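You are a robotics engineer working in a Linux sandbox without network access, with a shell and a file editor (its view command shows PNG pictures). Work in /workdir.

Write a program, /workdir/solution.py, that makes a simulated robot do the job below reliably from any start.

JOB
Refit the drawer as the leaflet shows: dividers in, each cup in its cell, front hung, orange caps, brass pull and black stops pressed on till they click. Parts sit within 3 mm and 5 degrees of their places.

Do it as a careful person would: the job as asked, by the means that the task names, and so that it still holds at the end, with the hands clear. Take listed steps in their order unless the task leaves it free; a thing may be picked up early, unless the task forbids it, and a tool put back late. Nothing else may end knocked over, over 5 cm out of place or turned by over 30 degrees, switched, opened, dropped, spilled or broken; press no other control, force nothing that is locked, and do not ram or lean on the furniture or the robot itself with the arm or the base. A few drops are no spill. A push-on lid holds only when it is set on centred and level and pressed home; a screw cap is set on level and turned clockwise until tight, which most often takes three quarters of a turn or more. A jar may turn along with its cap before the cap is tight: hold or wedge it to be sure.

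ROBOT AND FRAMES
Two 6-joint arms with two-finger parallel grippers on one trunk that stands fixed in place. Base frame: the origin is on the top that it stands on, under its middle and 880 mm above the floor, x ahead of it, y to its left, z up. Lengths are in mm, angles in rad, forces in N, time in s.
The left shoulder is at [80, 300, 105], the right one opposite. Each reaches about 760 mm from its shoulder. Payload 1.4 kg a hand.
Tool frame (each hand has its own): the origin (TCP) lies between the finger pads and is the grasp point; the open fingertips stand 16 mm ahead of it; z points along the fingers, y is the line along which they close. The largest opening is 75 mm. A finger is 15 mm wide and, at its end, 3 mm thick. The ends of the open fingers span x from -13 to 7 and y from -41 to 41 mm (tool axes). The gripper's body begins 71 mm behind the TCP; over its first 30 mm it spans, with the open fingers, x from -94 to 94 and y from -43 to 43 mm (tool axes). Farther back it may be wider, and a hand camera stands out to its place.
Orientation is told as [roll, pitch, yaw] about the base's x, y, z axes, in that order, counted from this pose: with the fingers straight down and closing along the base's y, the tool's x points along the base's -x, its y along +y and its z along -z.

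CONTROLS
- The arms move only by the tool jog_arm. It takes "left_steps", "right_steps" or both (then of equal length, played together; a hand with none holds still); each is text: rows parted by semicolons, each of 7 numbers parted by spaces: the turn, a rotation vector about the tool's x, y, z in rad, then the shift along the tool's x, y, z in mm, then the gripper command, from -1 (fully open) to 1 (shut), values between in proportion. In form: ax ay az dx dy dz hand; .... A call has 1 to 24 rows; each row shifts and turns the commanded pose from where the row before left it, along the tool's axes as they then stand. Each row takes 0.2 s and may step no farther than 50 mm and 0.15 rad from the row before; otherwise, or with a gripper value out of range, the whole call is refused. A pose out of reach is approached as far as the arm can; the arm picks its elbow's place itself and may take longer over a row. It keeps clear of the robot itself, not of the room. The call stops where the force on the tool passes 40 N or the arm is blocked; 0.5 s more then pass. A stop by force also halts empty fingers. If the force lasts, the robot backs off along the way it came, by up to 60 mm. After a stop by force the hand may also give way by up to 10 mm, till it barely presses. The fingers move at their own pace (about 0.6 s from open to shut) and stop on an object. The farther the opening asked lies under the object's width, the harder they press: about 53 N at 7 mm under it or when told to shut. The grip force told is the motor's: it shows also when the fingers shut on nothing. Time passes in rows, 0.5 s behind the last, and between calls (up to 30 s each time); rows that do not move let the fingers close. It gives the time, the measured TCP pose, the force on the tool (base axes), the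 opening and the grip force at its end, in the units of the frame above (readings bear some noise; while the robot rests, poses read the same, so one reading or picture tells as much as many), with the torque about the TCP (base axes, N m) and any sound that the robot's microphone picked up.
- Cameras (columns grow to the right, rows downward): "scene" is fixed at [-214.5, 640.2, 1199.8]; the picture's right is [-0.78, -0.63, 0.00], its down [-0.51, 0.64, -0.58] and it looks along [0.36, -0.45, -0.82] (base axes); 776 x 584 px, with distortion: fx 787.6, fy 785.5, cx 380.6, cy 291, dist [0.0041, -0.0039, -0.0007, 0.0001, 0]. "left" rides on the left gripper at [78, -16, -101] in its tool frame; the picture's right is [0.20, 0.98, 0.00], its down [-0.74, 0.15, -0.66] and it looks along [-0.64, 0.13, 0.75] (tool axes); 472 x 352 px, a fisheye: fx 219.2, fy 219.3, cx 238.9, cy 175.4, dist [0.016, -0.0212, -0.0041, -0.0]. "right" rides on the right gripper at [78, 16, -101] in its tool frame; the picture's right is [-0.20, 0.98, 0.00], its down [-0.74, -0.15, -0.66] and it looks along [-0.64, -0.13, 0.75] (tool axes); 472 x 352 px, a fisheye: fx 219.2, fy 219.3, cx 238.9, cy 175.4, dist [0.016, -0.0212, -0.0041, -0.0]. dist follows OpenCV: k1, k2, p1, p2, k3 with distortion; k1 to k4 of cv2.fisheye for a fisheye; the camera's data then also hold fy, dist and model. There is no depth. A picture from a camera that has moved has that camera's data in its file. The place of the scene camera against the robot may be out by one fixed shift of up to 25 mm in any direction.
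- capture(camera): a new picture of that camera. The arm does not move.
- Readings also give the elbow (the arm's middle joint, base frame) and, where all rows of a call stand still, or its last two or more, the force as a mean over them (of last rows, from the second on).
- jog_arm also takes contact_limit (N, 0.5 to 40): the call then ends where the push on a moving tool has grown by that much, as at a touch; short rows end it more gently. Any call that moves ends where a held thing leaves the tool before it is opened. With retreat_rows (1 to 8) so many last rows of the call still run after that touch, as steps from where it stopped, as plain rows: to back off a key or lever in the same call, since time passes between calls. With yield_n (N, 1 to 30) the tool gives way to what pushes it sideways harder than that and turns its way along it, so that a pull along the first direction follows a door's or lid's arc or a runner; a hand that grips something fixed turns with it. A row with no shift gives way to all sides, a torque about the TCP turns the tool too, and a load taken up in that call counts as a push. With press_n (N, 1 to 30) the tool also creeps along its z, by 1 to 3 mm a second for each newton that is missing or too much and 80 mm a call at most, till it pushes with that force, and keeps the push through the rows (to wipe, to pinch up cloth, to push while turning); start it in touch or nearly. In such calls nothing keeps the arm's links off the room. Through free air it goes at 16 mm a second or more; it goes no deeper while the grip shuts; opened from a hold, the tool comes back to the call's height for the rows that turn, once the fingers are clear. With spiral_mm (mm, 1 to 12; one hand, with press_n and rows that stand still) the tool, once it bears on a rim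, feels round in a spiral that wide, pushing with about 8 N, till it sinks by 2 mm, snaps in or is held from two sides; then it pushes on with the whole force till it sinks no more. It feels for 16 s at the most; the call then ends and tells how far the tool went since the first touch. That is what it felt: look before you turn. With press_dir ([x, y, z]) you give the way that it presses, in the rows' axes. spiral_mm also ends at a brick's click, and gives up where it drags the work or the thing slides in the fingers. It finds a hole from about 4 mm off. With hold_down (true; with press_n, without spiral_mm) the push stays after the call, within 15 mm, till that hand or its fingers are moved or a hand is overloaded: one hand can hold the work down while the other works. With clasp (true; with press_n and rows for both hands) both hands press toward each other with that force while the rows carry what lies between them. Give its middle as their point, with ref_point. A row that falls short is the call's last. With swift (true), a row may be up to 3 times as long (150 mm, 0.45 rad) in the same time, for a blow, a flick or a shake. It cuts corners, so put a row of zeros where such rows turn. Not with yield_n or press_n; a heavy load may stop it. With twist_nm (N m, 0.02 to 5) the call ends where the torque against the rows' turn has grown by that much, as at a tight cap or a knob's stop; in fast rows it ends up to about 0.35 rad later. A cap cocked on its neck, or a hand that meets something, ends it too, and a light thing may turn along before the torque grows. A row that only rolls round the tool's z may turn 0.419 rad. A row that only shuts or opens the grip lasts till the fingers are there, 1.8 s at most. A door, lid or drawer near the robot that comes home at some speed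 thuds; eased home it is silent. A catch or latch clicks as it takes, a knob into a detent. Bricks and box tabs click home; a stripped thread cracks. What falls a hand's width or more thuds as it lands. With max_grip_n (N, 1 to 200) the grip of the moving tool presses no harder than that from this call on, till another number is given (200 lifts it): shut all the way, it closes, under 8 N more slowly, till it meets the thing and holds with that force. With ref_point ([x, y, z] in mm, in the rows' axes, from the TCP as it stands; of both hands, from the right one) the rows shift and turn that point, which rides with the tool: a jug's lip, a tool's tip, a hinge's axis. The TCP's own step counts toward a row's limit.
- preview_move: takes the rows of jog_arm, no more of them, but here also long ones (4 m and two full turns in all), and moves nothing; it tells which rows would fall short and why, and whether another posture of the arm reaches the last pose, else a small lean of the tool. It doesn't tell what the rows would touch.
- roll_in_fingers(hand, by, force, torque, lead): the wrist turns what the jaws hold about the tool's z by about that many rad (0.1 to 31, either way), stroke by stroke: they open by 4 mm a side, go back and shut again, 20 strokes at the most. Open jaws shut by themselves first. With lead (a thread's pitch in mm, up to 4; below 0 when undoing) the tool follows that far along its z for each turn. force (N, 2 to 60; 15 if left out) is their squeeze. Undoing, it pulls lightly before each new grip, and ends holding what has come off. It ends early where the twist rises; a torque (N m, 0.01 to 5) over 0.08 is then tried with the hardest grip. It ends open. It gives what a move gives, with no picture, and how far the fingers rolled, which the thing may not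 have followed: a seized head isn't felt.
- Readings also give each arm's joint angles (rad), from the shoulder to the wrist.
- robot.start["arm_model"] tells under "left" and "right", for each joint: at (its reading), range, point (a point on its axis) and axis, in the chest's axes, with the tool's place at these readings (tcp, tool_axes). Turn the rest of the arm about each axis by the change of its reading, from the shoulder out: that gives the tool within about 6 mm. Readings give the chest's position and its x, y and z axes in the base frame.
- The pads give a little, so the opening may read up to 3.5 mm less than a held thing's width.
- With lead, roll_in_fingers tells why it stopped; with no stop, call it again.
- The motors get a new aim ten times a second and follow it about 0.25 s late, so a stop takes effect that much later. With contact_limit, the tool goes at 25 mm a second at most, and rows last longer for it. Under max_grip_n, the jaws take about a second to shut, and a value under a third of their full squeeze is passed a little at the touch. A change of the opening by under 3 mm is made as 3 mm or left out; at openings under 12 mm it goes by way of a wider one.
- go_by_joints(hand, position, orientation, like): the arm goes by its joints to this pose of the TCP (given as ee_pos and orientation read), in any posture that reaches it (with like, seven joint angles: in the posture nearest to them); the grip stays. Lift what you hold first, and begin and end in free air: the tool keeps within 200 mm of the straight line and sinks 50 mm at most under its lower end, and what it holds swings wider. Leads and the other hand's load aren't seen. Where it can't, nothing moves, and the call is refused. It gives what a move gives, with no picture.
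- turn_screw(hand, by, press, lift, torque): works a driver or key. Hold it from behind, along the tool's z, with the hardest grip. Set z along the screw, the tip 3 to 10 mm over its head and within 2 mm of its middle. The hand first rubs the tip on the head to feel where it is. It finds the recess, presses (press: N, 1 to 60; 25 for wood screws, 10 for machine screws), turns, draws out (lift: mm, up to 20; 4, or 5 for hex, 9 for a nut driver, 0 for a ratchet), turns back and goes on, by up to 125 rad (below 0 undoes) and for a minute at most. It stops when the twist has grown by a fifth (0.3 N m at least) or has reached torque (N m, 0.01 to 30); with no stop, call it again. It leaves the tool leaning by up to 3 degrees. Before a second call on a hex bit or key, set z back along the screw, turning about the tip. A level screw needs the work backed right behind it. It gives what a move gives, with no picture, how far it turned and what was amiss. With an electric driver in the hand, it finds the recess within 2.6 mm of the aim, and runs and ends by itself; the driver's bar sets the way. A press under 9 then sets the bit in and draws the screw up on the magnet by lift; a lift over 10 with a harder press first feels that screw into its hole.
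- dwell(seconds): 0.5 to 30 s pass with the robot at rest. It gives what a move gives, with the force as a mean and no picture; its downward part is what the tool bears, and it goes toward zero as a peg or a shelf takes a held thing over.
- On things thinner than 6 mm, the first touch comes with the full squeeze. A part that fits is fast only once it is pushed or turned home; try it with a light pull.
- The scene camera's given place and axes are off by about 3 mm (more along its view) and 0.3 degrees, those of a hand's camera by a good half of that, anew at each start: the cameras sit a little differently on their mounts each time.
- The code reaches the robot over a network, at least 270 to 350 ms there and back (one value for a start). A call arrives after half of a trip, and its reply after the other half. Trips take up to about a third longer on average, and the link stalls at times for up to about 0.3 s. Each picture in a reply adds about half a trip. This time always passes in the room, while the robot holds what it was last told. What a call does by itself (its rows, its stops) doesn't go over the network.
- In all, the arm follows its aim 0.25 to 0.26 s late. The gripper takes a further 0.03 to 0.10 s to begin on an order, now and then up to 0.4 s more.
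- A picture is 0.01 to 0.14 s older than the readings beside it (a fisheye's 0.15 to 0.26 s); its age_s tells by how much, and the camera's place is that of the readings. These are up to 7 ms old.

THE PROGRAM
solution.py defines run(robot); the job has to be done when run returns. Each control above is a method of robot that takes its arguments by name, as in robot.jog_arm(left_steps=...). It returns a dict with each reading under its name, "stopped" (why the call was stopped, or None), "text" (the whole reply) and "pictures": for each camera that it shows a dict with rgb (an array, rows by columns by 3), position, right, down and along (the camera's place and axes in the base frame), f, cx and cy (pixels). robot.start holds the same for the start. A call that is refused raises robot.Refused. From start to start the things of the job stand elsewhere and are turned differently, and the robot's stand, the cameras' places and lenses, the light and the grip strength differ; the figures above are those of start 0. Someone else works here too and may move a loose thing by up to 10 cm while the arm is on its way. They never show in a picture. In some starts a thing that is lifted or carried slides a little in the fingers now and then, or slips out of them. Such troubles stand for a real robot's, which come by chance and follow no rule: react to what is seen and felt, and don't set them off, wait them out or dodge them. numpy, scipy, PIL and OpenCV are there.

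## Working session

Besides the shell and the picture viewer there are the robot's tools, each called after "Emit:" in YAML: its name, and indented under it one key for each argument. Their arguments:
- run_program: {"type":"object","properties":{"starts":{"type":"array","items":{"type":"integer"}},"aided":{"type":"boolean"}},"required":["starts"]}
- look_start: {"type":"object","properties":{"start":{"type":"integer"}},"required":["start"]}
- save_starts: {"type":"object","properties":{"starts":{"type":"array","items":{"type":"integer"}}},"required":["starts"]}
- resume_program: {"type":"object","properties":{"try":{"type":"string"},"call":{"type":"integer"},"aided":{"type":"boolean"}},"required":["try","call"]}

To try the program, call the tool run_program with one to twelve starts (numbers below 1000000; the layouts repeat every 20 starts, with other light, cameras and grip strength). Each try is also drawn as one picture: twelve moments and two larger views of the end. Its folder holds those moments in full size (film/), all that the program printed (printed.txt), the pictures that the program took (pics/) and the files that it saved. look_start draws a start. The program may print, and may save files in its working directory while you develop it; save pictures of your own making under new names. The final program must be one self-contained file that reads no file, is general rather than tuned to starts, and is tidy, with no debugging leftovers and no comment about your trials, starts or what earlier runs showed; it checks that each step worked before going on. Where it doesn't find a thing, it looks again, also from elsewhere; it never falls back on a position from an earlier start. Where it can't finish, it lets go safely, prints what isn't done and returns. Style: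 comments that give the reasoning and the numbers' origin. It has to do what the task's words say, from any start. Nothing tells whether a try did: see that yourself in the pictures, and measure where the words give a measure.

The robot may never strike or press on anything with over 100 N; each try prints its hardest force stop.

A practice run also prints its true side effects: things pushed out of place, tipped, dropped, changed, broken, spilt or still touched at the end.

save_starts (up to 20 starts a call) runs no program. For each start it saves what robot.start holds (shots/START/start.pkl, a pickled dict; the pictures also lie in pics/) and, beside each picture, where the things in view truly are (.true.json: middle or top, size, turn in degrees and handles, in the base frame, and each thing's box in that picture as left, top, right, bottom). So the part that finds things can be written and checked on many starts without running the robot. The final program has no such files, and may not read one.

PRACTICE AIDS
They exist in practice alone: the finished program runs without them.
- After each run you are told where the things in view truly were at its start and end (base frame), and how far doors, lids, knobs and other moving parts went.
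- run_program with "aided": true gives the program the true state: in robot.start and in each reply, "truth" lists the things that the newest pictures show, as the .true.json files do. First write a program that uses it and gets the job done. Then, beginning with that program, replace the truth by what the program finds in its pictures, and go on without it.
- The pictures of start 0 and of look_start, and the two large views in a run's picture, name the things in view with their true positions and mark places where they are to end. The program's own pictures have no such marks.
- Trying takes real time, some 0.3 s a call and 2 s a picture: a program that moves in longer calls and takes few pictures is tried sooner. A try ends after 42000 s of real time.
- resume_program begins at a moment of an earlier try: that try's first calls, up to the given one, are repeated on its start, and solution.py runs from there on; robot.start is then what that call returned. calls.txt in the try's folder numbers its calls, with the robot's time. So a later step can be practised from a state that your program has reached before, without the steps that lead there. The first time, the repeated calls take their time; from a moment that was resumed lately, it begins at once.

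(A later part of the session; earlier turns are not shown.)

```bash
cd /workdir && cat src/f_skills.py
```

```text
# ---------------------------------------------------------------- handling

TIPS = 16               # mm that the fingertips stand ahead of the tool's origin
HARDEST_PUSH = 36       # N as read; at 40 the robot stops by itself
ATTEMPTS = 12           # at each step of the job
RELAY_COST = 4          # what a second grip counts, against the strains of a single one


def held_doubt(arm, slide=2.0, turn=0.03):
    """A held part can slide and turn only in the plane of the pads; it turns about their middle."""
    hand, lever = arm.hand.pose, np.eye(6)
    lever[:3, 3:] = np.cross(np.eye(3), arm.load.pose[:3, 3] - carry(hand, np.array([[0, 0, 6.0]]))).T
    return lever @ spread_of((slide, 0.8, slide), (0.008, turn, 0.006), hand[:3, :3]) @ lever.T


def sideways_doubt(arm):
    """One camera cannot tell how far off a small part is, so that stays as it was when taken."""
    ray = unit(arm.load.pose[:3, 3] - arm.camera()[:3, 3])
    spread = spread_of([1.5] * 3, [0.003] * 3)
    spread[:3, :3] -= (1.5 ** 2 - 0.1 ** 2) * np.outer(ray, ray)
    return spread


def offset(part, pose):
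    """How far the part's marks are from where pose would put them."""
    return carry(part.pose, part.marks) - carry(pose, part.marks)


class Fitter(Bench):

    # -- choosing an arm and a grip

    def strains(self, arm, part, hands, low, high, pressing=False):
        """For each pair of poses of a part and each hand on it (pose, opening): a cost of working
        between the two, which grows near a joint's limit and near things, or is endless."""
        poses, openings = (np.array(column) for column in zip(*hands))
        tools = (np.stack([low, high])[:, :, None] @ poses).reshape(2, -1, 4, 4)
        angles, openings = arm.solve(tools), np.tile(openings, len(low))
        margin, other = arm.margin(angles).min(0), self.other(arm)
        solids = self.obstacles(arm, but=[part, part.holders, other.hand, other.forearm])
        solids[solids[..., 2] < -0.99, 3] = -1e4    # the hand comes from above, so it gets under nothing
        costs = np.full(len(openings), np.inf)
        for opening in set(openings):
            usable = np.flatnonzero((openings == opening) & (margin > LIMIT_MARGIN))
            # The place of the fingers' ends is known best; the rest of the hand needs more room.
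            skin = arm.shape(opening).skin
            rooms = room(carry(tools[0, usable], skin), solids)
            clear = np.stack([rooms[:, skin[:, 2] > -30].min(1), rooms[:, skin[:, 2] <= -30].min(1) / 4])
            tight = np.maximum(10 - arm.elbow_room(angles[:, usable]).min(0), 0)
            # Far out, the arm is soft and its errors grow, and it is too weak to press things home.
            far = np.maximum(norm(tools[0, usable, :2, 3] - arm.pedestal.pose[:2, 3], axis=1) - 400, 0)
            # Beyond the drawer's other side it is in the other arm's way.
            across = np.maximum(-tools[0, usable, 1, 3] * arm.sign - 130, 0)
            cost = (0.02 / (margin[usable] - 0.05) + tight / 20 + far / (6 if pressing else 120)
                    + across / 10 + (1.5 / np.maximum(clear, 0.3)).sum(0))
            costs[usable] = np.where(clear.min(0) > 0.3, cost, np.inf)
        return costs.reshape(len(low), -1)

    def snags(self, arm, part, grip):
        """A further cost of taking a part with a grip: the camera must see it from there, and
        close to the arm's own base the robot has the last word."""
        tool = part.pose @ grip.taking
        eye = (raised(tool, 20) @ arm.seat())[:3, 3]
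        unseen = hidden(carry(part.pose, part.patches) - (0, 0, 7), eye, self.obstacles(arm, but=[part]))
        cost = 10 * (unseen.mean() > 0.5)
        if arm.elbow_room(arm.solve(tool)) > 15:
            return cost
        if arm.asked_opening != grip.wide:
            arm.set_opening(grip.wide)      # the robot judges by the fingers as they stand
        # The commands run ahead of the hand, so the pose should be allowed some mm nearer too.
        inward = unit((arm.pedestal.pose[:3, 3] - tool[:3, 3]) * (1, 1, 0))
        for spare, risk in ((16, 0), (12, 0.7), (8, 2), (4, 4), (0, 8)):
            if arm.can_take(frame(spare * inward) @ np.array([raised(tool, 35), tool])):
                return cost + risk
        return np.inf

    def resting_places(self, part, count):
        """Random free poses for a part: on its side of the board, or on the table ahead of the drawer."""
        around = self.fixed + [one for one in self.parts if one.found and not one.placed and one is not part]
        solids, rests = solids_of(around + [self.front] * self.front.placed), []
        foot = part.foot + 6 * np.sign(part.foot) - (0, 0, 1)
        for _ in range(int(part.size.max() / 12)):      # a long part fits in few places
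            places = np.vstack([RNG.uniform((-147, 170, BOARD), (200, 430, BOARD), (2000, 3)),
                                RNG.uniform((-230, -120, 0), (-180, 120, 0), (400, 3))])
            places[:, 1] *= np.sign(part.pose[1, 3])
            poses = frame(places, RNG.uniform(-np.pi, np.pi, (len(places), 1)) * (0, 0, 1))
            # It needs 6 mm more ground than the least, and 13 mm to everything else.
            poses = poses[room(carry(poses, foot), self.board.solids()).max(1) < 0]
            for points in (part.marks, part.skin[::3]):
                poses = poses[room(carry(poses, points) + (0, 0, 13), solids).min(1) > 12.9]
            rests += list(poses)
        return RNG.permutation(np.reshape(rests, (-1, 4, 4)))[:count]

    def choose_move(self, part, goal, direct):
        """The arm, grip and pose for a part's next move, and whether that pose is its goal.

        Where no single grip serves, or direct is false, the part is put down to be taken anew.
        """
        goals = part.alike(goal)

        def taking(arm, grips, poses):
            hands = [(grip.taking, grip.wide) for grip in grips]
            costs = self.strains(arm, part, hands, poses, raised(poses, part.lift)) + [grip.cost for grip in grips]
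            return np.where(np.outer(poses[:, 2, 2] < 0.9, [grip.inside for grip in grips]), np.inf, costs)

        def fitting(arm, grips):
            hands = [(grip.pose, grip.narrow) for grip in grips]
            return self.strains(arm, part, hands, goals, goals @ part.entry[0], bool(part.pokes))

        def first_allowed(moves, limit):
            for cost, arm, grip, pose, final in sorted(moves, key=lambda move: move[0])[:30]:
                stations = np.array([pose @ part.entry[0] if final else raised(pose, part.lift), raised(pose, -8)])
                if cost < limit and arm.can_take(stations @ grip.pose):
                    return arm, grip, pose, final

        takes = [(arm, [Grip(inv(arm.in_hand), arm.grip.width)], [0]) for arm in self.arms if arm.load is part]
        for arm in self.arms * (not takes):
            costs = taking(arm, part.grips, part.pose[None])[0]
            costs += [cost < np.inf and self.snags(arm, part, grip) for cost, grip in zip(costs, part.grips)]
            usable = np.argsort(costs)[:np.isfinite(costs).sum()]
            takes += [(arm, [part.grips[i] for i in usable], costs[usable])] * bool(len(usable))
        directs = [(cost, arm, grips[grip], goals[turn], True) for arm, grips, take in takes
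                   for (turn, grip), cost in np.ndenumerate(take + fitting(arm, grips))]
        move = first_allowed(directs * direct, RELAY_COST)
        if move:
            return move
        plain = sorted(part.grips, key=lambda grip: grip.cost)[:48]
        rests = self.resting_places(part, 12000 // len(plain))
        if part.pose[2, 2] < 0.5:
            fall = max(part.falls, key=lambda fall: np.abs(fall[2, :3]) @ np.abs(part.pose[2, :3]))
            rests = np.vstack([rests, rests[rests[:, 2, 3] == BOARD] @ fall])
        # Where it could be taken from there but not fitted, one more relay is reckoned with.
        onward = np.min([(taking(arm, plain, rests) + np.minimum(fitting(arm, plain).min(0), 5 * RELAY_COST)).min(1)
                         for arm in self.arms], 0)
        # A long part is hard to swing round.
        onward += RELAY_COST + norm(gap(rests, goal)[:, 3:], axis=1) * part.size.max() / 2000
        relays, rests, onward = [], part.alike(rests), np.repeat(onward, len(goals))
        for arm, grips, take in takes:
            hands = [(grip.pose, grip.wide) for grip in grips[:48 // len(goals)]]
            costs = take[:len(hands)] + self.strains(arm, part, hands, rests, raised(rests, part.lift)) + onward[:, None]
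            relays += [(cost, arm, grips[grip], rests[rest], False) for (rest, grip), cost in np.ndenumerate(costs)]
        for moves in (relays + directs * direct, relays, directs):
            move = first_allowed(moves, np.inf)
            if move:
                return move
        part.found = any(arm.load is part for arm in self.arms)     # perhaps it was mistaken
        raise Setback("no grip on the %s can be reached" % part.name)

    # -- taking and letting go

    def pick(self, arm, part, grip):
        """Grip the part and lift it clear of its neighbours."""
        grip.cost += 1      # should this fail, another grip gets its turn
        # From so far above the grip, the tips clear the part's top by 6 mm.
        above = carry(part.pose, part.skin)[:, 2].max() - (part.pose @ grip.pose)[2, 3] + TIPS + 6
        arm.set_opening(grip.wide, max_grip_n=200)
        self.descend(arm, raised(part.pose @ grip.taking, above + 14))
        part.known = False
        for _ in range(3):
            expected = part.pose
            arm.approach([raised(expected @ grip.taking, above)])
            seen = self.search(part, [self.look(arm)], resting_doubt(part, 4)) > part.least_fit
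            part.found = seen and np.abs(offset(part, expected)).max() < 6
            if part.found or not seen:
                break
        if not part.found:
            raise Setback("the %s is not where it was" % part.name)
        tool, arm.grip, arm.work = part.pose @ grip.taking, grip, part
        arm.approach([raised(tool, above), tool], speed=24)
        arm.relax()
        if arm.hand.pose[2, 3] > tool[2, 3] + 6:
            raise Setback("the fingers do not come down over the %s" % part.name)
        arm.set_opening(0, max_grip_n=part.squeeze)
        if not arm.holds(part):
            part.found = False
            raise Setback("the fingers missed the %s" % part.name)
        # The pads have centred and squared it; only an offset in their plane is left.
        away = gap(np.eye(4), inv(tool) @ arm.tool()) * (1, 0, 1, 0, 1, 0)
        arm.load, arm.in_hand = part, inv(grip.pose @ frame(away[:3], away[3:]))
        grip.cost -= 1
        self.rise(arm, part.lift)

    def release(self, arm):
        """Let go without pressing, and lift the fingertips clear of the part."""
        part, arm.load = arm.load, None
        arm.relax()
        arm.set_opening(arm.grip.narrow, max_grip_n=200)
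        self.rise(arm, part.lift)

    def set_down(self, arm, pose):
        """Stand the held part on a free place."""
        part = arm.load
        self.descend(arm, raised(pose, part.lift) @ inv(arm.in_hand))
        arm.slide(raised(pose, 20) @ inv(arm.in_hand), 60)
        self.track(arm, [self.look(arm)])
        arm.approach([raised(pose, h) @ inv(arm.in_hand) for h in (8, -5)], free=False)
        self.release(arm)
        part.pose = motion(gap(pose, part.pose) * (1, 1, 0, 0, 0, 1), pose[:3, 3]) @ pose
        part.found = self.search(part, [self.look(arm)], resting_doubt(part, 4), 4) > part.least_fit

    def put_away(self, arm):
        """Get rid of the held part: on a free place if one can be reached, else on what is below."""
        part, hand = arm.load, [(inv(arm.in_hand), arm.grip.narrow)]
        rests = self.resting_places(part, 500)
        costs = self.strains(arm, part, hand, rests, raised(rests, part.lift))[:, 0]
        if np.isfinite(costs).any():
            return self.set_down(arm, rests[costs.argmin()])
        under = self.obstacles(arm, but=[part])
        drop = next(h for h in range(0, 500, 2) if room(carry(raised(part.pose, -h), part.skin), under).min() < 1)
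        arm.slide(raised(arm.tool(), -drop - 2), SLOW, free=False)
        self.release(arm)
        part.found = False

    # -- fitting

    def track(self, arm, views):
        """Measure how the held part lies in the hand; search farther if it may have slid."""
        part = arm.load
        if not arm.holds(part):
            raise Setback("the %s has left the fingers" % part.name)
        if part.small:
            # Its few edges would fit in many places, so it is not searched for, and it is
            # kept in the pads' middle.
            self.measure(part, views, sideways_doubt(arm))
            arm.learn_seat()
            middle = frame((0, -(arm.in_hand @ arm.grip.pose)[1, 3], 0))
            return self.put(part, arm.hand.pose @ middle @ arm.in_hand)
        fit = self.measure(part, views, held_doubt(arm))
        for slide, turn, tries in ((4, 0.06, 4), (8, 0.25, 26)):
            before = part.pose
            if fit < PART_SURE:
                better = self.search(part, views, held_doubt(arm, slide, turn), tries)
                if better > fit + 0.03:
                    fit = better
                else:
                    self.put(part, before)
        if fit > PART_SURE and len(views) > 1:
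            arm.learn_seat()

    def watch(self, arm):
        self.track(arm, [self.look(one) for one in ([arm] if arm.load.small else self.arms)])

    def align(self, arm, pose):
        """Hold the part at pose, and learn from there how it lies in the hand."""
        for _ in range(4):
            arm.approach([pose @ inv(arm.in_hand)])
            self.watch(arm)
            if np.abs(offset(arm.load, pose) * (1, 1, 0.5)).max() < 1.6:
                return

    def stir(self, arm, pose):
        """Press lightly and move the held part round pose, first toward its lower side.

        Its friction keeps it some 4 mm behind the command.
        """
        part = arm.load
        shares = np.linspace(0, 1, 25)
        turns = np.arctan2(-part.pose[2, 1], -part.pose[2, 0]) + np.r_[0, shares * 4 * np.pi, 0]
        spiral = np.r_[0.8, 0.5 + shares / 2, 0] * [np.cos(turns), np.sin(turns), 0 * turns]
        poses = pose @ frame(spiral.T * (*part.sway, 0))
        arm.follow(arm.reach(poses @ inv(arm.in_hand)), SLOW, push=2.0, free=False)

    def lower(self, arm, goal):
        """Take the held part in along its entry and on down. Gives False where it is held up."""
        part, entered = arm.load, goal @ arm.load.entry[-1]

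        def height():
            return offset(part, goal)[:, 2].max()

        arm.approach(goal @ part.entry[1:] @ inv(arm.in_hand), free=False)
        if height() > part.gate - 4:
            arm.slide(entered @ inv(arm.in_hand), SLOW, push=3.0, free=False)
        # A part that catches at one end turns in the fingers, which only a picture tells.
        self.watch(arm)
        if part.pokes:
            # A push fit is not stirred, for its stud would lever it round in the fingers.
            arm.slide(raised(goal, 2) @ inv(arm.in_hand), SLOW, push=8.0, free=False)
            return np.abs(offset(part, goal)).max() < 4 or part.snapped
        if height() > part.gate - 3:
            self.stir(arm, entered)
            self.watch(arm)
            if height() > part.gate - 3:
                return False
        while height() > 2.5:
            before = height()
            arm.slide(raised(goal, max(before - 14, 0)) @ inv(arm.in_hand), SLOW, push=part.drag, free=False)
            if height() > max(before - 3, 6):
                self.stir(arm, raised(goal, height() - 3))
            if height() > before - 3:
                break
        return height() < 6     # nothing is left to catch on so low

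    def press(self, part):
        """Push a part that sits on its stud home with the shut fingertips, harder until it snaps.

        In the grip it would slide from about 23 N on.
        """
        hands, pose = [(poke.pose, 0) for poke in part.pokes], part.pose
        pokes = [(cost + poke.cost, arm, poke) for arm in self.arms for poke, cost
                 in zip(part.pokes, self.strains(arm, part, hands, pose[None], raised(pose, 30)[None], True)[0])]
        _, arm, poke = min(pokes, key=lambda one: one[0])
        poke.cost += 0.5        # should this fail, another gets its turn
        tool, arm.work = pose @ poke.pose, part
        arm.set_opening(0)
        self.descend(arm, raised(tool, 30))
        for _ in range(2):
            arm.approach([raised(tool, 10)])
            self.look(arm)
        arm.approach([raised(tool, 10), tool], free=False)
        angles = arm.reach([tool])
        for force in range(6, 62, 4):
            # The links bend by about 1 mm for each 4 N; deeper than that, the tips have slid off.
            slid = arm.tool()[2, 3] < tool[2, 3] - 7 - force / 4
            if part.snapped or slid or arm.force[2] > HARDEST_PUSH:
                break
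            arm.follow(angles, 5, push=force, free=False)
        arm.relax()
        self.rise(arm, 30)

    def insert(self, arm, goal):
        """Bring the held part to its goal, while the other hand's camera watches."""
        part, helper = arm.load, self.other(arm)
        self.descend(arm, goal @ part.entry[0] @ inv(arm.in_hand))
        view = self.look(arm)
        self.track(arm, [view])
        if not part.small:
            helper.set_opening(0)
            works = np.array([goal @ part.entry[1], goal, raised(goal, part.lift)]) @ inv(arm.in_hand)
            self.view_of(helper, part, held_doubt(arm), [view], works)
        # Where the middle fails, four points round it are tried, farther out at each go.
        angles = RNG.uniform(0, np.pi) + np.array([0, 0.5, 1, 1.5]) * np.pi
        ring = np.stack([np.cos(angles), np.sin(angles), 0 * angles], 1) * (1.3 + 0.7 * part.goes)
        for aim in [goal, goal, *frame(ring) @ goal]:
            self.align(arm, aim @ part.entry[1])
            if self.lower(arm, aim):
                return self.release(arm)
            arm.relax()
            arm.lift(max(part.entry[1, 2, 3] - offset(part, goal)[:, 2].mean(), 0) + 3)
        raise Setback("the %s does not go in" % part.name)

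    def seated(self, part, goal):
        """Tell by the cameras whether a part that was let go sits in its place."""
        goals = part.alike(goal)
        goal, doubt = goals[norm(gap(goals, part.pose)[:, 3:], axis=1).argmin()], spread_of([2] * 3, [0.02] * 3)
        arms = sorted(self.arms, key=lambda arm: arm.work is not part)
        views = [self.look(arm) for arm in arms[:2 - part.small]]
        for arm in (None, *arms):
            if arm:
                views.append(self.view_of(arm, part, doubt, views))
            part.found = self.search(part, views, doubt, 2) > PART_SEEN
            errors = offset(part, goal)
            # Grooves, cells and studs let it come down so far only in its place.
            down = errors[:, 2].mean() < (4.5 if part.pokes else 2.5)
            if part.snapped or (part.found and down and np.abs(errors).max() < 4.5):
                part.pose, part.found = goal, True
                return True
        return False

    def recover(self):
        """After a setback: tell what the hands still hold, and bring them up into free air."""
        for arm in self.arms:
            if arm.load and arm.load.snapped:
                self.release(arm)
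            if arm.load and not arm.holds(arm.load):
                arm.load.found, arm.load.fell, arm.load = False, True, None
            if not arm.load and arm.asked_opening == 0 and arm.opening > 1:
                arm.set_opening(min(arm.opening + 9, 75), max_grip_n=200)
            if arm.hand.pose[2, 3] < 130 or not arm.synced:
                arm.lift(max(135 - arm.hand.pose[2, 3], 25))

    def advance(self, part, goal):
        """Bring a part one station nearer to its goal."""
        if part.placed:
            return
        held = any(arm.load for arm in self.arms)
        if not held and part.found and norm(part.pose[:3, 3] - goal[:3, 3]) < 10:
            if self.seated(part, goal):
                if part.pokes and not part.snapped:
                    self.make_way()
                    self.press(part)
                part.known = part.placed = part.snapped or not part.pokes
                return
        self.make_way()
        if not part.found:
            self.find(part)
        # A grip that has failed twice is given up.
        part.goes = part.goes + 1 if held else 0
        if part.goes > 2:
            return self.put_away(self.left if self.left.load else self.right)
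        arm, grip, pose, final = self.choose_move(part, goal, part.goes < 2)
        if not held:
            self.pick(arm, part, grip)
        (self.insert if final else self.set_down)(arm, pose)

    def install(self, part, goal):
        """Bring a part to its goal. With a second grip and a press that takes three stations."""
        for _ in range(6):
            self.advance(part, goal)
            if part.placed:
                return self.secure()
        raise Setback("the %s is not in its place" % part.name)

    def secure(self):
        """After a pop one of the push fits is loose, and it is the one that snaps when pressed again."""
        if not any(arm.popped for arm in self.arms):
            return
        self.left.popped = self.right.popped = False
        for part in self.parts:
            if part.placed and part.pokes:
                part.snapped, goal = False, part.pose
                if self.seated(part, goal):
                    self.make_way()
                    self.press(part)
                else:
                    part.placed = part.known = False
                    self.persist(self.install, part, goal)
                if part.snapped:
                    return

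    def persist(self, step, *arguments):
        """Do a step. After a setback, get clear and take it up again."""
        for attempt in range(ATTEMPTS):
            try:
                if attempt:
                    self.recover()
                return step(*arguments)
            except Setback as setback:
                self.note(setback)
        raise Setback("one step failed %d times" % ATTEMPTS)

    def note(self, setback):
        print("Setback: %s." % setback)
```

```bash
cd /workdir && grep -l "STEP 11" runs/*/out.txt | wc -l; for f in $(grep -l -E "left the tool|left the fingers" runs/*/out.txt); do echo "== $f"; grep -E "PICK|SET_DOWN|INSERT|SETBACK.*(left the tool|left the fingers)|DETECT|heard: thud" $f | grep -B2 -A2 -E "SETBACK" | cut -c1-150; done
```

```text
58
== runs/020_start48/out.txt
[528 1088s] INSERT
[530 1088s] INSERT
[532 1095s] SETBACK the right arm stopped: stopped in row 4 (right hand): the held thing left the tool; the commanded pose is now the measured one
[544 1112s]   DETECT front None
[553 1126s]   DETECT front None
== runs/025_start69/out.txt
[349 674s] INSERT
[388 746s] PICK yellow cup
[397 766s] SETBACK the right arm stopped: stopped in row 10 (right hand): the held thing left the tool; the commanded pose is now the measured one
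[412 785s]   DETECT yellow cup [ 401.6 -243.9   17.2] [ 0.6  0.1 -0.3]
[413 785s] PICK yellow cup
== runs/026_start78/out.txt
[451 862s] INSERT
[488 923s] PICK front
[497 957s] SETBACK the right arm stopped: stopped in row 8 (right hand): the held thing left the tool; the commanded pose is now the measured one
[512 981s]   DETECT front [ 335.1 -411.3   16.9] [ 0.1 -0.1 89.8]
[513 981s] PICK front
[522 1030s] SET_DOWN
[534 1055s] PICK front
[543 1075s] SETBACK the right arm stopped: stopped in row 9 (right hand): the held thing left the tool; the commanded pose is now the measured one
[558 1098s]   DETECT front [419.4  35.9  -0. ] [ -0.   -0.  179.7]
[569 1143s]   DETECT front [418.8  25.4  -0. ] [ -0.    0.  179.9]
--
[675 1493s] PICK front
[688 1540s] INSERT
[690 1544s] SETBACK the left arm stopped: stopped in row 8 (left hand): the held thing left the tool; the commanded pose is now the measured one
[705 1574s]   DETECT front [342.5  63.5  15.9] [ 0.   0.  -0.7]
[716 1620s]   DETECT front [365.9  28.8  16.1] [ -0.1   0.1 179.4]
== runs/026_start85/out.txt
[534 1048s] SET_DOWN
[548 1080s]    <jog_arm> stopped in row 4 (right hand): the held thing left the tool; the commanded pose is now the measured one heard: thud | stopped
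[548 1080s] SETBACK the right arm stopped: stopped in row 4 (right hand): the held thing left the tool; the commanded pose is now the measured one
[563 1100s]   DETECT front [418.3 -43.2   0. ] [  0.3  -0.2 179.6]
[574 1145s]   DETECT front [418.8 -25.9  -0. ] [  0.   0. 180.]
== runs/029_start94/out.txt
[444 871s] INSERT
[473 924s] PICK front
[482 962s] SETBACK the right arm stopped: stopped in row 8 (right hand): the held thing left the tool; the commanded pose is now the measured one
[497 986s]   DETECT front [ 336.5 -411.4   16.4] [-0.1  0.2 89.9]
[498 986s] PICK front
== runs/029_start96/out.txt
[416 835s] PICK white cup
[425 856s] INSERT
[427 860s] SETBACK the right arm stopped: stopped in row 8 (right hand): the held thing left the tool; the commanded pose is now the measured one
[443 885s]   DETECT white cup None
[471 934s]   DETECT white cup None
== runs/032_start86/out.txt
[108 250s] SET_DOWN
[120 280s] PICK red cup
[129 303s] SETBACK the right arm stopped: stopped in row 9 (right hand): the held thing left the tool; the commanded pose is now the measured one
[145 327s]   DETECT red cup [ 302.1 -340.7   16.3] [ -0.1   0.1 102.1]
[146 327s] PICK red cup
== runs/033_start101/out.txt
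[806 1273s] PICK brass pull
[815 1342s] INSERT
[817 1344s] SETBACK the right arm stopped: stopped in row 4 (right hand): the held thing left the tool; the commanded pose is now the measured one
[833 1371s]   DETECT brass pull [ 192.7 -284.2   21.9] [ 0.  -0.1  0.2]
[898 1386s] PICK brass pull
== runs/033_start105/out.txt
[491 976s] SET_DOWN
[503 1001s] PICK front
[512 1021s] SETBACK the right arm stopped: stopped in row 8 (right hand): the held thing left the tool; the commanded pose is now the measured one
[528 1046s]   DETECT front [ 356.2 -382.4   16.3] [-0.1 -0.1 -8.1]
[529 1046s] PICK front
== runs/033_start112/out.txt
[488 962s] INSERT
[489 962s] INSERT
[491 977s] SETBACK the right arm stopped: stopped in row 7 (right hand): the held thing left the tool; the commanded pose is now the measured one
[507 1003s]   DETECT front [ 350.9 -346.9   16.7] [ 0.2  0.  10. ]
[508 1003s] PICK front
== runs/033_start127/out.txt
[536 1065s] SET_DOWN
[538 1068s]     <jog_arm> stopped in row 7 (right hand): the held thing left the tool; the commanded pose is now the measured one heard: thud, thud | 
[538 1068s] SETBACK the right arm stopped: stopped in row 7 (right hand): the held thing left the tool; the commanded pose is now the measured one
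[554 1095s]   DETECT front None
[584 1148s]   DETECT front None
```

```bash
cd /workdir && cat src/b_kit.py
```

```text
# ---------------------------------------------------------------- the kit
# Sizes are the kit's own, in mm. The kit's frame has its origin on the table under the
# drawer's middle, x toward the drawer's back and z up.

BOARD, FLOOR, RIM = 16.0, 30.0, 85.8        # heights: work board, drawer floor, wall tops
LONG_GROOVES, SHORT_GROOVES = (34, -34), (-90, -30, 30, 90)
FRONT_STUDS = [(-87, -126), (-87, 126)]
BACK_STUDS = [(107.2, -120), (107.2, 120)]
FRONT_STUD_TOP, BACK_STUD_TOP = 99.0, 95.0

# The parts' colours in the hand cameras, as logarithms: red over green, blue over green, brightness.
COLOURS = dict(red=(1.07, -0.13, 4.0), blue=(-0.46, 0.54, 4.0), yellow=(0.3, -1.1, 4.3),
               white=(0.05, -0.08, 4.9), orange=(0.47, -0.58, 4.9), black=(0.08, -0.04, 4.1),
               brass=(0.24, -0.64, 4.8), sage=(-0.03, -0.12, 5.2), walnut=(0.33, -0.27, 4.4),
               birch=(0.27, -0.38, 5.0))
COLOUR_SCATTER = np.array([0.08, 0.1, 0.35])
LIT = np.array([0.75, 0.75, 1.15])      # a cup's outside is so much paler and brighter than its inside


def spans(half, cuts, width):
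    """What is left of -half..half between cuts of this width."""
    ends = [-half] + [c + s * width / 2 for c in sorted(cuts) for s in SIDES] + [half]
    return list(zip(ends[::2], ends[1::2]))


def make_drawer():
    """200 x 300 inside; 8 mm walls lined with 4 mm plates, whose 6.6 mm gaps are the grooves."""
    drawer = Thing("drawer")
    outline = [(112, 162), (112, -162), (-112, -162), (-112, 162), (112, 162)]
    for z in (24, RIM):
        drawer.line(*[(x, y, z) for x, y in outline])
    drawer.block((-112, 112), (-162, 162), (BOARD, FLOOR))
    for x, y in outline[1:]:
        drawer.line((x, y, 24), (x, y, RIM))
    for s in SIDES:
        drawer.block((104 * s, 112 * s), (-162, 162), (FLOOR, RIM))
        drawer.block((-112, 112), (154 * s, 162 * s), (FLOOR, RIM))
        for a, b in spans(150, SHORT_GROOVES, 6.6):
            drawer.block((100 * s, 104 * s), (a, b), (FLOOR, RIM - 2))
            drawer.line((100 * s, a, RIM - 5), (100 * s, a, FLOOR), (100 * s, b, FLOOR),
                        (100 * s, b, RIM - 5))
            drawer.line((100 * s, a + 3, RIM), (100 * s, b - 3, RIM))
        for a, b in spans(100, LONG_GROOVES, 6.6):
            drawer.block((a, b), (150 * s, 154 * s), (FLOOR, RIM - 2))
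            drawer.line((a, 150 * s, RIM - 5), (a, 150 * s, FLOOR), (b, 150 * s, FLOOR),
                        (b, 150 * s, RIM - 5))
            drawer.line((a + 3, 150 * s, RIM), (b - 3, 150 * s, RIM))
        # The corner blocks that carry the front's studs.
        drawer.block((-100, -75), (114 * s, 150 * s), (FLOOR, RIM))
        drawer.line((-75, 114 * s, FLOOR), (-75, 114 * s, RIM))
        for z in (FLOOR, RIM):
            drawer.line((-100, 114 * s, z), (-75, 114 * s, z), (-75, 150 * s, z))
    for x, y in FRONT_STUDS:
        drawer.post(x, y, (RIM, FRONT_STUD_TOP - 2), 2.9)
    for x, y in BACK_STUDS:
        drawer.post(x, y, (RIM, BACK_STUD_TOP - 2), 2.9)
    return drawer


def make_board():
    """The work board with the blocks that hold the drawer and the leaflet's plinth."""
    board = Thing("board")
    board.block((-147, 210), (-430, 430), (0, BOARD))
    board.line((-147, -430, BOARD), (-147, 430, BOARD))
    board.block((-1000, 1000), (-1000, 1000), (-50, 0))
    board.block((124, 300), (-199.3, 199.3), (BOARD, 60))
    for s in SIDES:
        board.line((124, 199.3 * s, 60), (124, 199.3 * s, BOARD), (200, 199.3 * s, BOARD))
        board.box((-87, -37), (162 * s, 174.3 * s), (BOARD, 40.5))
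        board.box((43, 93), (162 * s, 174.3 * s), (BOARD, 40.5))
        board.block((-122, -112), (85 * s, 135 * s), (BOARD, 25))
    return board


# The leaflet's plan "from above": where it shows the drawer's middle (y, z), and its scale.
PLAN_MIDDLE, PLAN_SCALE = np.array([-101, 51.4]), 0.259
CELLS = np.array(list(itertools.product((-68.5, 0, 68.5), (-120, -60, 0, 60, 120))))


def make_leaflet():
    """It leans back by 30 degrees; its frame has z up the sheet and x into it."""
    leaflet = Thing("leaflet")
    leaflet.block((0, 10), (-210.8, 210.8), (0, 300))
    leaflet.line((0, -210.8, 280), (0, -210.8, 0), (0, 210.8, 0), (0, 210.8, 280))
    leaflet.pose = frame((127.2, 0, 64.5), (0, np.pi / 6, 0))
    return leaflet


def make_hand(opening):
    """A gripper in its tool frame. Its wedge fingers flare on the side away from the camera;
    the hollow of that flare counts as filled."""
    hand = Thing("hand")
    for s in SIDES:
        def across(thickness):
            return s * opening / 2, s * (opening / 2 + thickness)
        hand.block((-5, 5), across(3), (16, 0), (-23, 7), across(6), spacing=6)
        hand.block((-23, 7), across(6), (0, -59), (-94, 10), across(23), spacing=8)
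        hand.block((-94, 10), across(23), (-59, -72), (-94, 11), across(27), spacing=20)
    hand.block((-94, 12), (-34, 34), (-64, -72), spacing=60)        # the fingers' carriages
    hand.block((-94, 3), (-46, 46), (-72, -100), spacing=30)
    hand.block((-76, -12), (-32, 32), (-100, -260), spacing=60)
    return hand


class Grip:
    """A tool pose in a part's frame, and the part's width between the pads.

    The open hand may come down shy of that pose, along its closing line; the fingers then
    slide the part over as they shut.
    """

    def __init__(self, pose, width, cost=0.0, shy=0.0):
        self.pose, self.width, self.cost = pose, width, cost + abs(shy) / 10
        self.taking = pose @ frame((0, shy, 0))
        self.wide = min(width + 20, 75)         # the opening to take it
        self.narrow = min(width + 9, 75)        # and to let go of it
        self.inside = False                     # a finger reaches into the part


class Part(Thing):
    """A thing to fit. Its frame has z up and its origin in the middle of its underside."""

    def __init__(self, name, size, colour):
        super().__init__(name)
        self.size, self.colour = np.array(size, float), np.array(COLOURS[colour])
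        # Errors of place are judged at its marks, and its colour at its patches.
        self.marks = np.array([(i, j, 0) for i in SIDES for j in SIDES]) * self.size / 2
        self.foot = np.sign(self.marks) * (3 + self.size / 12)      # it stands if there is ground under these
        self.patches = np.vstack([self.marks * share for share in (0, 0.25, 0.5)]) + (0, 0, size[2])
        self.dyed = np.zeros((0, 3))    # points just inside its outline, if its hue is unlike the wood's
        self.turns = (0, np.pi)         # turns about z that leave it looking the same
        self.stances = [np.eye(4)]      # the ways it stands, which a look at its top does not tell apart
        self.falls = []                 # the ways it may lie and still be set upright again
        self.least_fit = 0.3            # the share of its edges that must be found to believe in it
        self.squeeze = 200              # N; 200 is the full grip
        self.give = 4.5                 # mm that the opening may read under its width
        self.weight = 0.3               # N
        self.drag = 1.5                 # N that it may take to slide it down into its place
        self.stands = (0,)              # how far above the board it may be stored
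        self.holders = Thing("holders")     # what it is stored in, which stays behind
        self.movable = False            # it stands free, so that someone may shift it
        self.small = max(size) < 25     # in the hand, the fingers hide it from the other hand's camera
        self.pokes = []                 # for a push fit: tool poses whose shut fingertips press it home
        self.grips = []
        self.lift = size[2] + 22        # so far up it is clear of its neighbours
        self.gate = RIM - FLOOR         # how far above its place it may first catch on something
        self.sway = (7, 7)              # mm along its x and y by which it is stirred where it catches
        self.entry = None               # poses against its place: it arrives, is measured, goes in
        self.found = False              # its pose is known well enough to keep clear of it
        self.known = False              # its pose is measured and it has not been touched since
        self.fell = False               # it has slipped or gone missing, so it may lie on its side
        self.goes = 0                   # how often it was tried in vain in the present grip
        self.evidence = 0               # how many more of its edges were last found than by chance
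        self.snapped = False            # it was heard to snap home
        self.placed = False

    def alike(self, poses):
        """For each pose in turn, all the poses that look the same."""
        return (poses[..., None, :, :] @ frame(turn=np.outer(self.turns, (0, 0, 1)))).reshape(-1, 4, 4)

    def add_grips(self, height, ahead, widths, tilts, shies=(0,)):
        """Grips from above. The point of the pads that is so far ahead of the tool's origin
        comes to this height; widths maps the hand's yaw to the part's width that way.
        A hand that leans backward costs more, since its flare then comes low."""
        for (yaw, width), tilt, shy in itertools.product(widths.items(), tilts, shies):
            pose = hand_pose((0, 0, height), yaw, tilt) @ frame((0, 0, -ahead))
            self.grips.append(Grip(pose, width, max(tilt, -4 * tilt), shy))

    def add_pokes(self, x):
        """The fingers end in an arc of about 8 mm radius, whose middle comes over this x.

        A leaning hand cocks the part on its stud, where it may jam; so leaning costs much.
        """
        self.pokes = [Grip(hand_pose((x, 0, self.size[2] + 8), yaw, tilt) @ frame((0.5, 0, -8)), 0, 30 * tilt)
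                      for yaw in np.arange(12) * np.pi / 6 for tilt in (0, 0.1, 0.2, 0.3, 0.4)]

    def set_entry(self, *waypoints):
        """Waypoints are a shift along its x, a height over the gate, and a dip of its x end."""
        self.entry = np.array([frame((x, 0, self.gate + z), (0, dip, 0)) for x, z, dip in waypoints])


def make_divider(name, length, notches, notch_z):
    """6 x 36 mm strips with 6.6 mm notches that reach half way, from notch_z."""
    part = Part(name, (length, 6, 36), "walnut")
    part.block((-length / 2, length / 2), (-3, 3), (18, 36 - notch_z))
    for y in (-3, 3):
        part.line((-length / 2, y, notch_z), (-length / 2, y, 36 - notch_z),
                  (length / 2, y, 36 - notch_z), (length / 2, y, notch_z))
    for a, b in spans(length / 2, notches, 6.6):
        part.block((a, b), (-3, 3), (18, notch_z))
        part.line(*[(x, y, notch_z) for x, y in ((a, -3), (b, -3), (b, 3), (a, 3), (a, -3))])
    for x, y in itertools.product(notches, (-3, 3)):
        part.line((x - 3.3, y, notch_z), (x - 3.3, y, 18), (x + 3.3, y, 18), (x + 3.3, y, notch_z))
    for s in SIDES:
        part.line((s * length / 2, -3, 36 - notch_z), (s * length / 2, 3, 36 - notch_z))
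    part.patches[:, 2] -= 6
    part.least_fit = 0.24       # its lower edges are faint in the rack's shade
    part.add_grips(27, 0, {0: 6, np.pi: 6}, (0.18, 0.26, 0.35, 0.44, 0.53, 0.62))
    # Level, it has only 1 mm to spare at either end. So one end goes in first, aimed at the
    # middle of its 4 mm deep groove, and is pushed to that groove's bottom to clear the other.
    dip = 12 / length
    # The arm's friction swallows some 4 mm of that push.
    part.set_entry((-1.5, 32, dip), (-1.5, 12, dip), (-1.5, 0, dip), (5.5, 0, dip), (5.5, -5, 0), (1, -8, 0))
    return part


# Loose parts may be shifted close to the drawer or the leaflet, where only a leaning hand has room.
LEANS = (-0.6, -0.3, 0, 0.15, 0.3, 0.45, 0.6, 0.85)


CUP_SLOPE = 2.8 / 52        # a cup narrows by 2.8 mm a side toward its foot


def make_cup(colour):
    """Thin-walled, with rounded corners."""
    part = Part(colour + " cup", (60, 52, 52), colour)
    for x, y in ((30, 22), (26, 26)):
        part.block((2.8 - x, x - 2.8), (2.8 - y, y - 2.8), (0, 51), (-x, x), (-y, y))
    for x, y, z in ((30.3, 26.3, 52), (27.8, 23.8, 52), (27.3, 23.3, 0)):
        for s in SIDES:
            part.line((4 - x, s * y, z), (x - 4, s * y, z))
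            part.line((s * x, 4 - y, z), (s * x, y - 4, z))
    for i, j in itertools.product(SIDES, SIDES):
        ends = np.linspace((23.4 * i, 19.4 * j, 2), (26.2 * i, 22.2 * j, 50), 4)
        part.posts += [(ends[k:k + 2], 4) for k in range(3)]
    part.dyed = np.array([(i * (23.6 + CUP_SLOPE * z), j * (19.6 + CUP_SLOPE * z), z) for z in (3, 26, 49)
                          for i, j in itertools.product((-1, 0, 1), repeat=2) if i or j])
    part.squeeze, part.movable, part.drag = 14, True, 0
    # The fingertips stay above the dividers, whose tops are 16 mm under a seated cup's rim.
    widths = {0: 52, np.pi: 52, np.pi / 2: 60, -np.pi / 2: 60}
    part.add_grips(47, 10, widths, LEANS)
    # Where the open hand has no room round it, one of its 2.5 mm walls is pinched.
    for grip, s in itertools.product(list(part.grips), SIDES):
        outward = s * grip.pose[:3, 1]
        wall = frame((grip.width / 2 - 1.3) * outward + (0, 0, 47), CUP_SLOPE * np.cross((0, 0, 1), outward))
        part.grips.append(Grip(wall @ raised(grip.pose, -47), 2.5, grip.cost + 2.5))
        part.grips[-1].inside = True
    # On its side it is taken aslant and swung upright; if need be, it is first moved as it lies.
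    for lean in (-1.5, -0.8, 1.05, 1.5):
        part.add_grips(40, 10, widths, [lean])
        for grip in part.grips[-len(widths):]:
            grip.cost = 3 * lean ** 2
    for axis, quarter in itertools.product(np.eye(3)[:2], range(4)):
        fall = upright(0, 0, 0, quarter * np.pi / 2) @ frame(turn=axis * (np.pi / 2 - CUP_SLOPE)) @ frame((0, 0, -26))
        part.falls.append(raised(fall, -carry(fall, part.skin)[:, 2].min()))
    part.set_entry((0, 26, 0), (0, 6, 0), (0, -8, 0))
    return part


def make_plug(name, colour, diameter, height, stud):
    """A cap or a stop: round, with a hole from below and a dome of about 2 mm on top."""
    part = Part(name, (diameter, diameter, height), colour)
    part.post(0, 0, (0.7, height - 2.2), diameter / 2)
    for z in (0.7, height - 2.2):
        part.ring(0, 0, z, diameter / 2 - 0.2)
    part.marks = np.array([(0, 0, 0), (0, 0, height)])
    part.turns = np.arange(12) * np.pi / 6
    part.weight, part.movable, part.give = 0.05, True, 8        # rubber squashes in the grip
    part.add_pokes(0)
    # The fingertips stay 4 mm above its underside, so that they don't land before it is home.
    part.add_grips(9.5, 11, {yaw: diameter for yaw in part.turns}, LEANS)
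    part.gate = stud
    part.set_entry((0, 32, 0), (0, 5, 0), (0, -6, 0))
    return part


EITHER_WAY = [upright(0, 0, 0, yaw) for yaw in (0, np.pi)]
BRACKET_UNDERSIDE, BRACKET_TOP = 56.8, 59.6     # above the front's lower edge


def make_front():
    """The front panel, with two brackets toward x and two pins for the pull."""
    part = Part("front", (18, 360, 85), "sage")
    part.box((-9, 9), (-180, 180), (0, 85))
    for s in SIDES:
        part.box((9, 44), (115 * s, 137 * s), (BRACKET_UNDERSIDE, BRACKET_TOP))
        part.box((9, 11.5), (115 * s, 137 * s), (BRACKET_TOP, 77))
        part.ring(34, 126 * s, BRACKET_TOP, 3.4)
        part.post(0, 22 * s, (85, 91), 2)
        part.holders.block((-15, 15), (86 * s, 104 * s), (0, 26))
    part.turns, part.stances, part.weight = (0,), EITHER_WAY, 3.0
    # The fingertips stay above the drawer's front wall, which ends 28 mm under the hung front's top.
    part.add_grips(78, 0, {np.pi / 2: 18, -np.pi / 2: 18}, (0, 0.15, 0.3, 0.45))
    # It comes from ahead of the drawer and is laid against its wall, which squares it to the studs.
    part.lift, part.gate, part.sway = 45, FRONT_STUD_TOP - RIM, (0, 10)
    part.set_entry((-22, 18, 0), (-4, 6, 0), (2, 5, 0), (2, -7, 0))
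    return part


PULL_HOLES, PULL_SEAT = 6.8, 10.0       # where its holes are in x, and its seat above its lips' ends


def make_pull():
    """A channel with 2.5 mm lips. Its thick half, with two holes, lies on the front's top edge."""
    part = Part("brass pull", (40.4, 72, 15.6), "brass")
    part.block((-20.2, 20.2), (-36, 36), (13, 15.6))
    part.block((-2.5, 20.2), (-36, 36), (PULL_SEAT, 15.6))
    profile = [(-20.2, 15.6), (-20.2, 0), (-17.7, 0), (-17.7, 13), (-2.5, 13), (-2.5, PULL_SEAT),
               (17.7, PULL_SEAT), (17.7, 0), (20.2, 0), (20.2, 15.6), (-20.2, 15.6)]
    for s in SIDES:
        part.block((17.7 * s, 20.2 * s), (-36, 36), (0, 13))
        part.line(*[(x, 36 * s, z) for x, z in profile])
        part.ring(PULL_HOLES, 22 * s, 15.6, 2.6)
        for z in (0, 15.6):
            part.line((20.2 * s, -36, z), (20.2 * s, 36, z))
    part.holders.block((-2, 16), (-30, 30), (-6, PULL_SEAT))
    part.turns, part.stances, part.weight, part.stands = (0,), EITHER_WAY, 1.0, (6, 0)
    part.add_pokes(PULL_HOLES)
    part.add_grips(8, 9, {np.pi / 2: 40.4, -np.pi / 2: 40.4}, (-0.45, -0.3, -0.15, 0, 0.15, 0.3), (0, -4, 4))
    part.gate = 7                       # the pins stand 7 mm over the hung front
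    part.set_entry((0, 25, 0), (0, 8, 0), (0, -5, 0))
    return part
```

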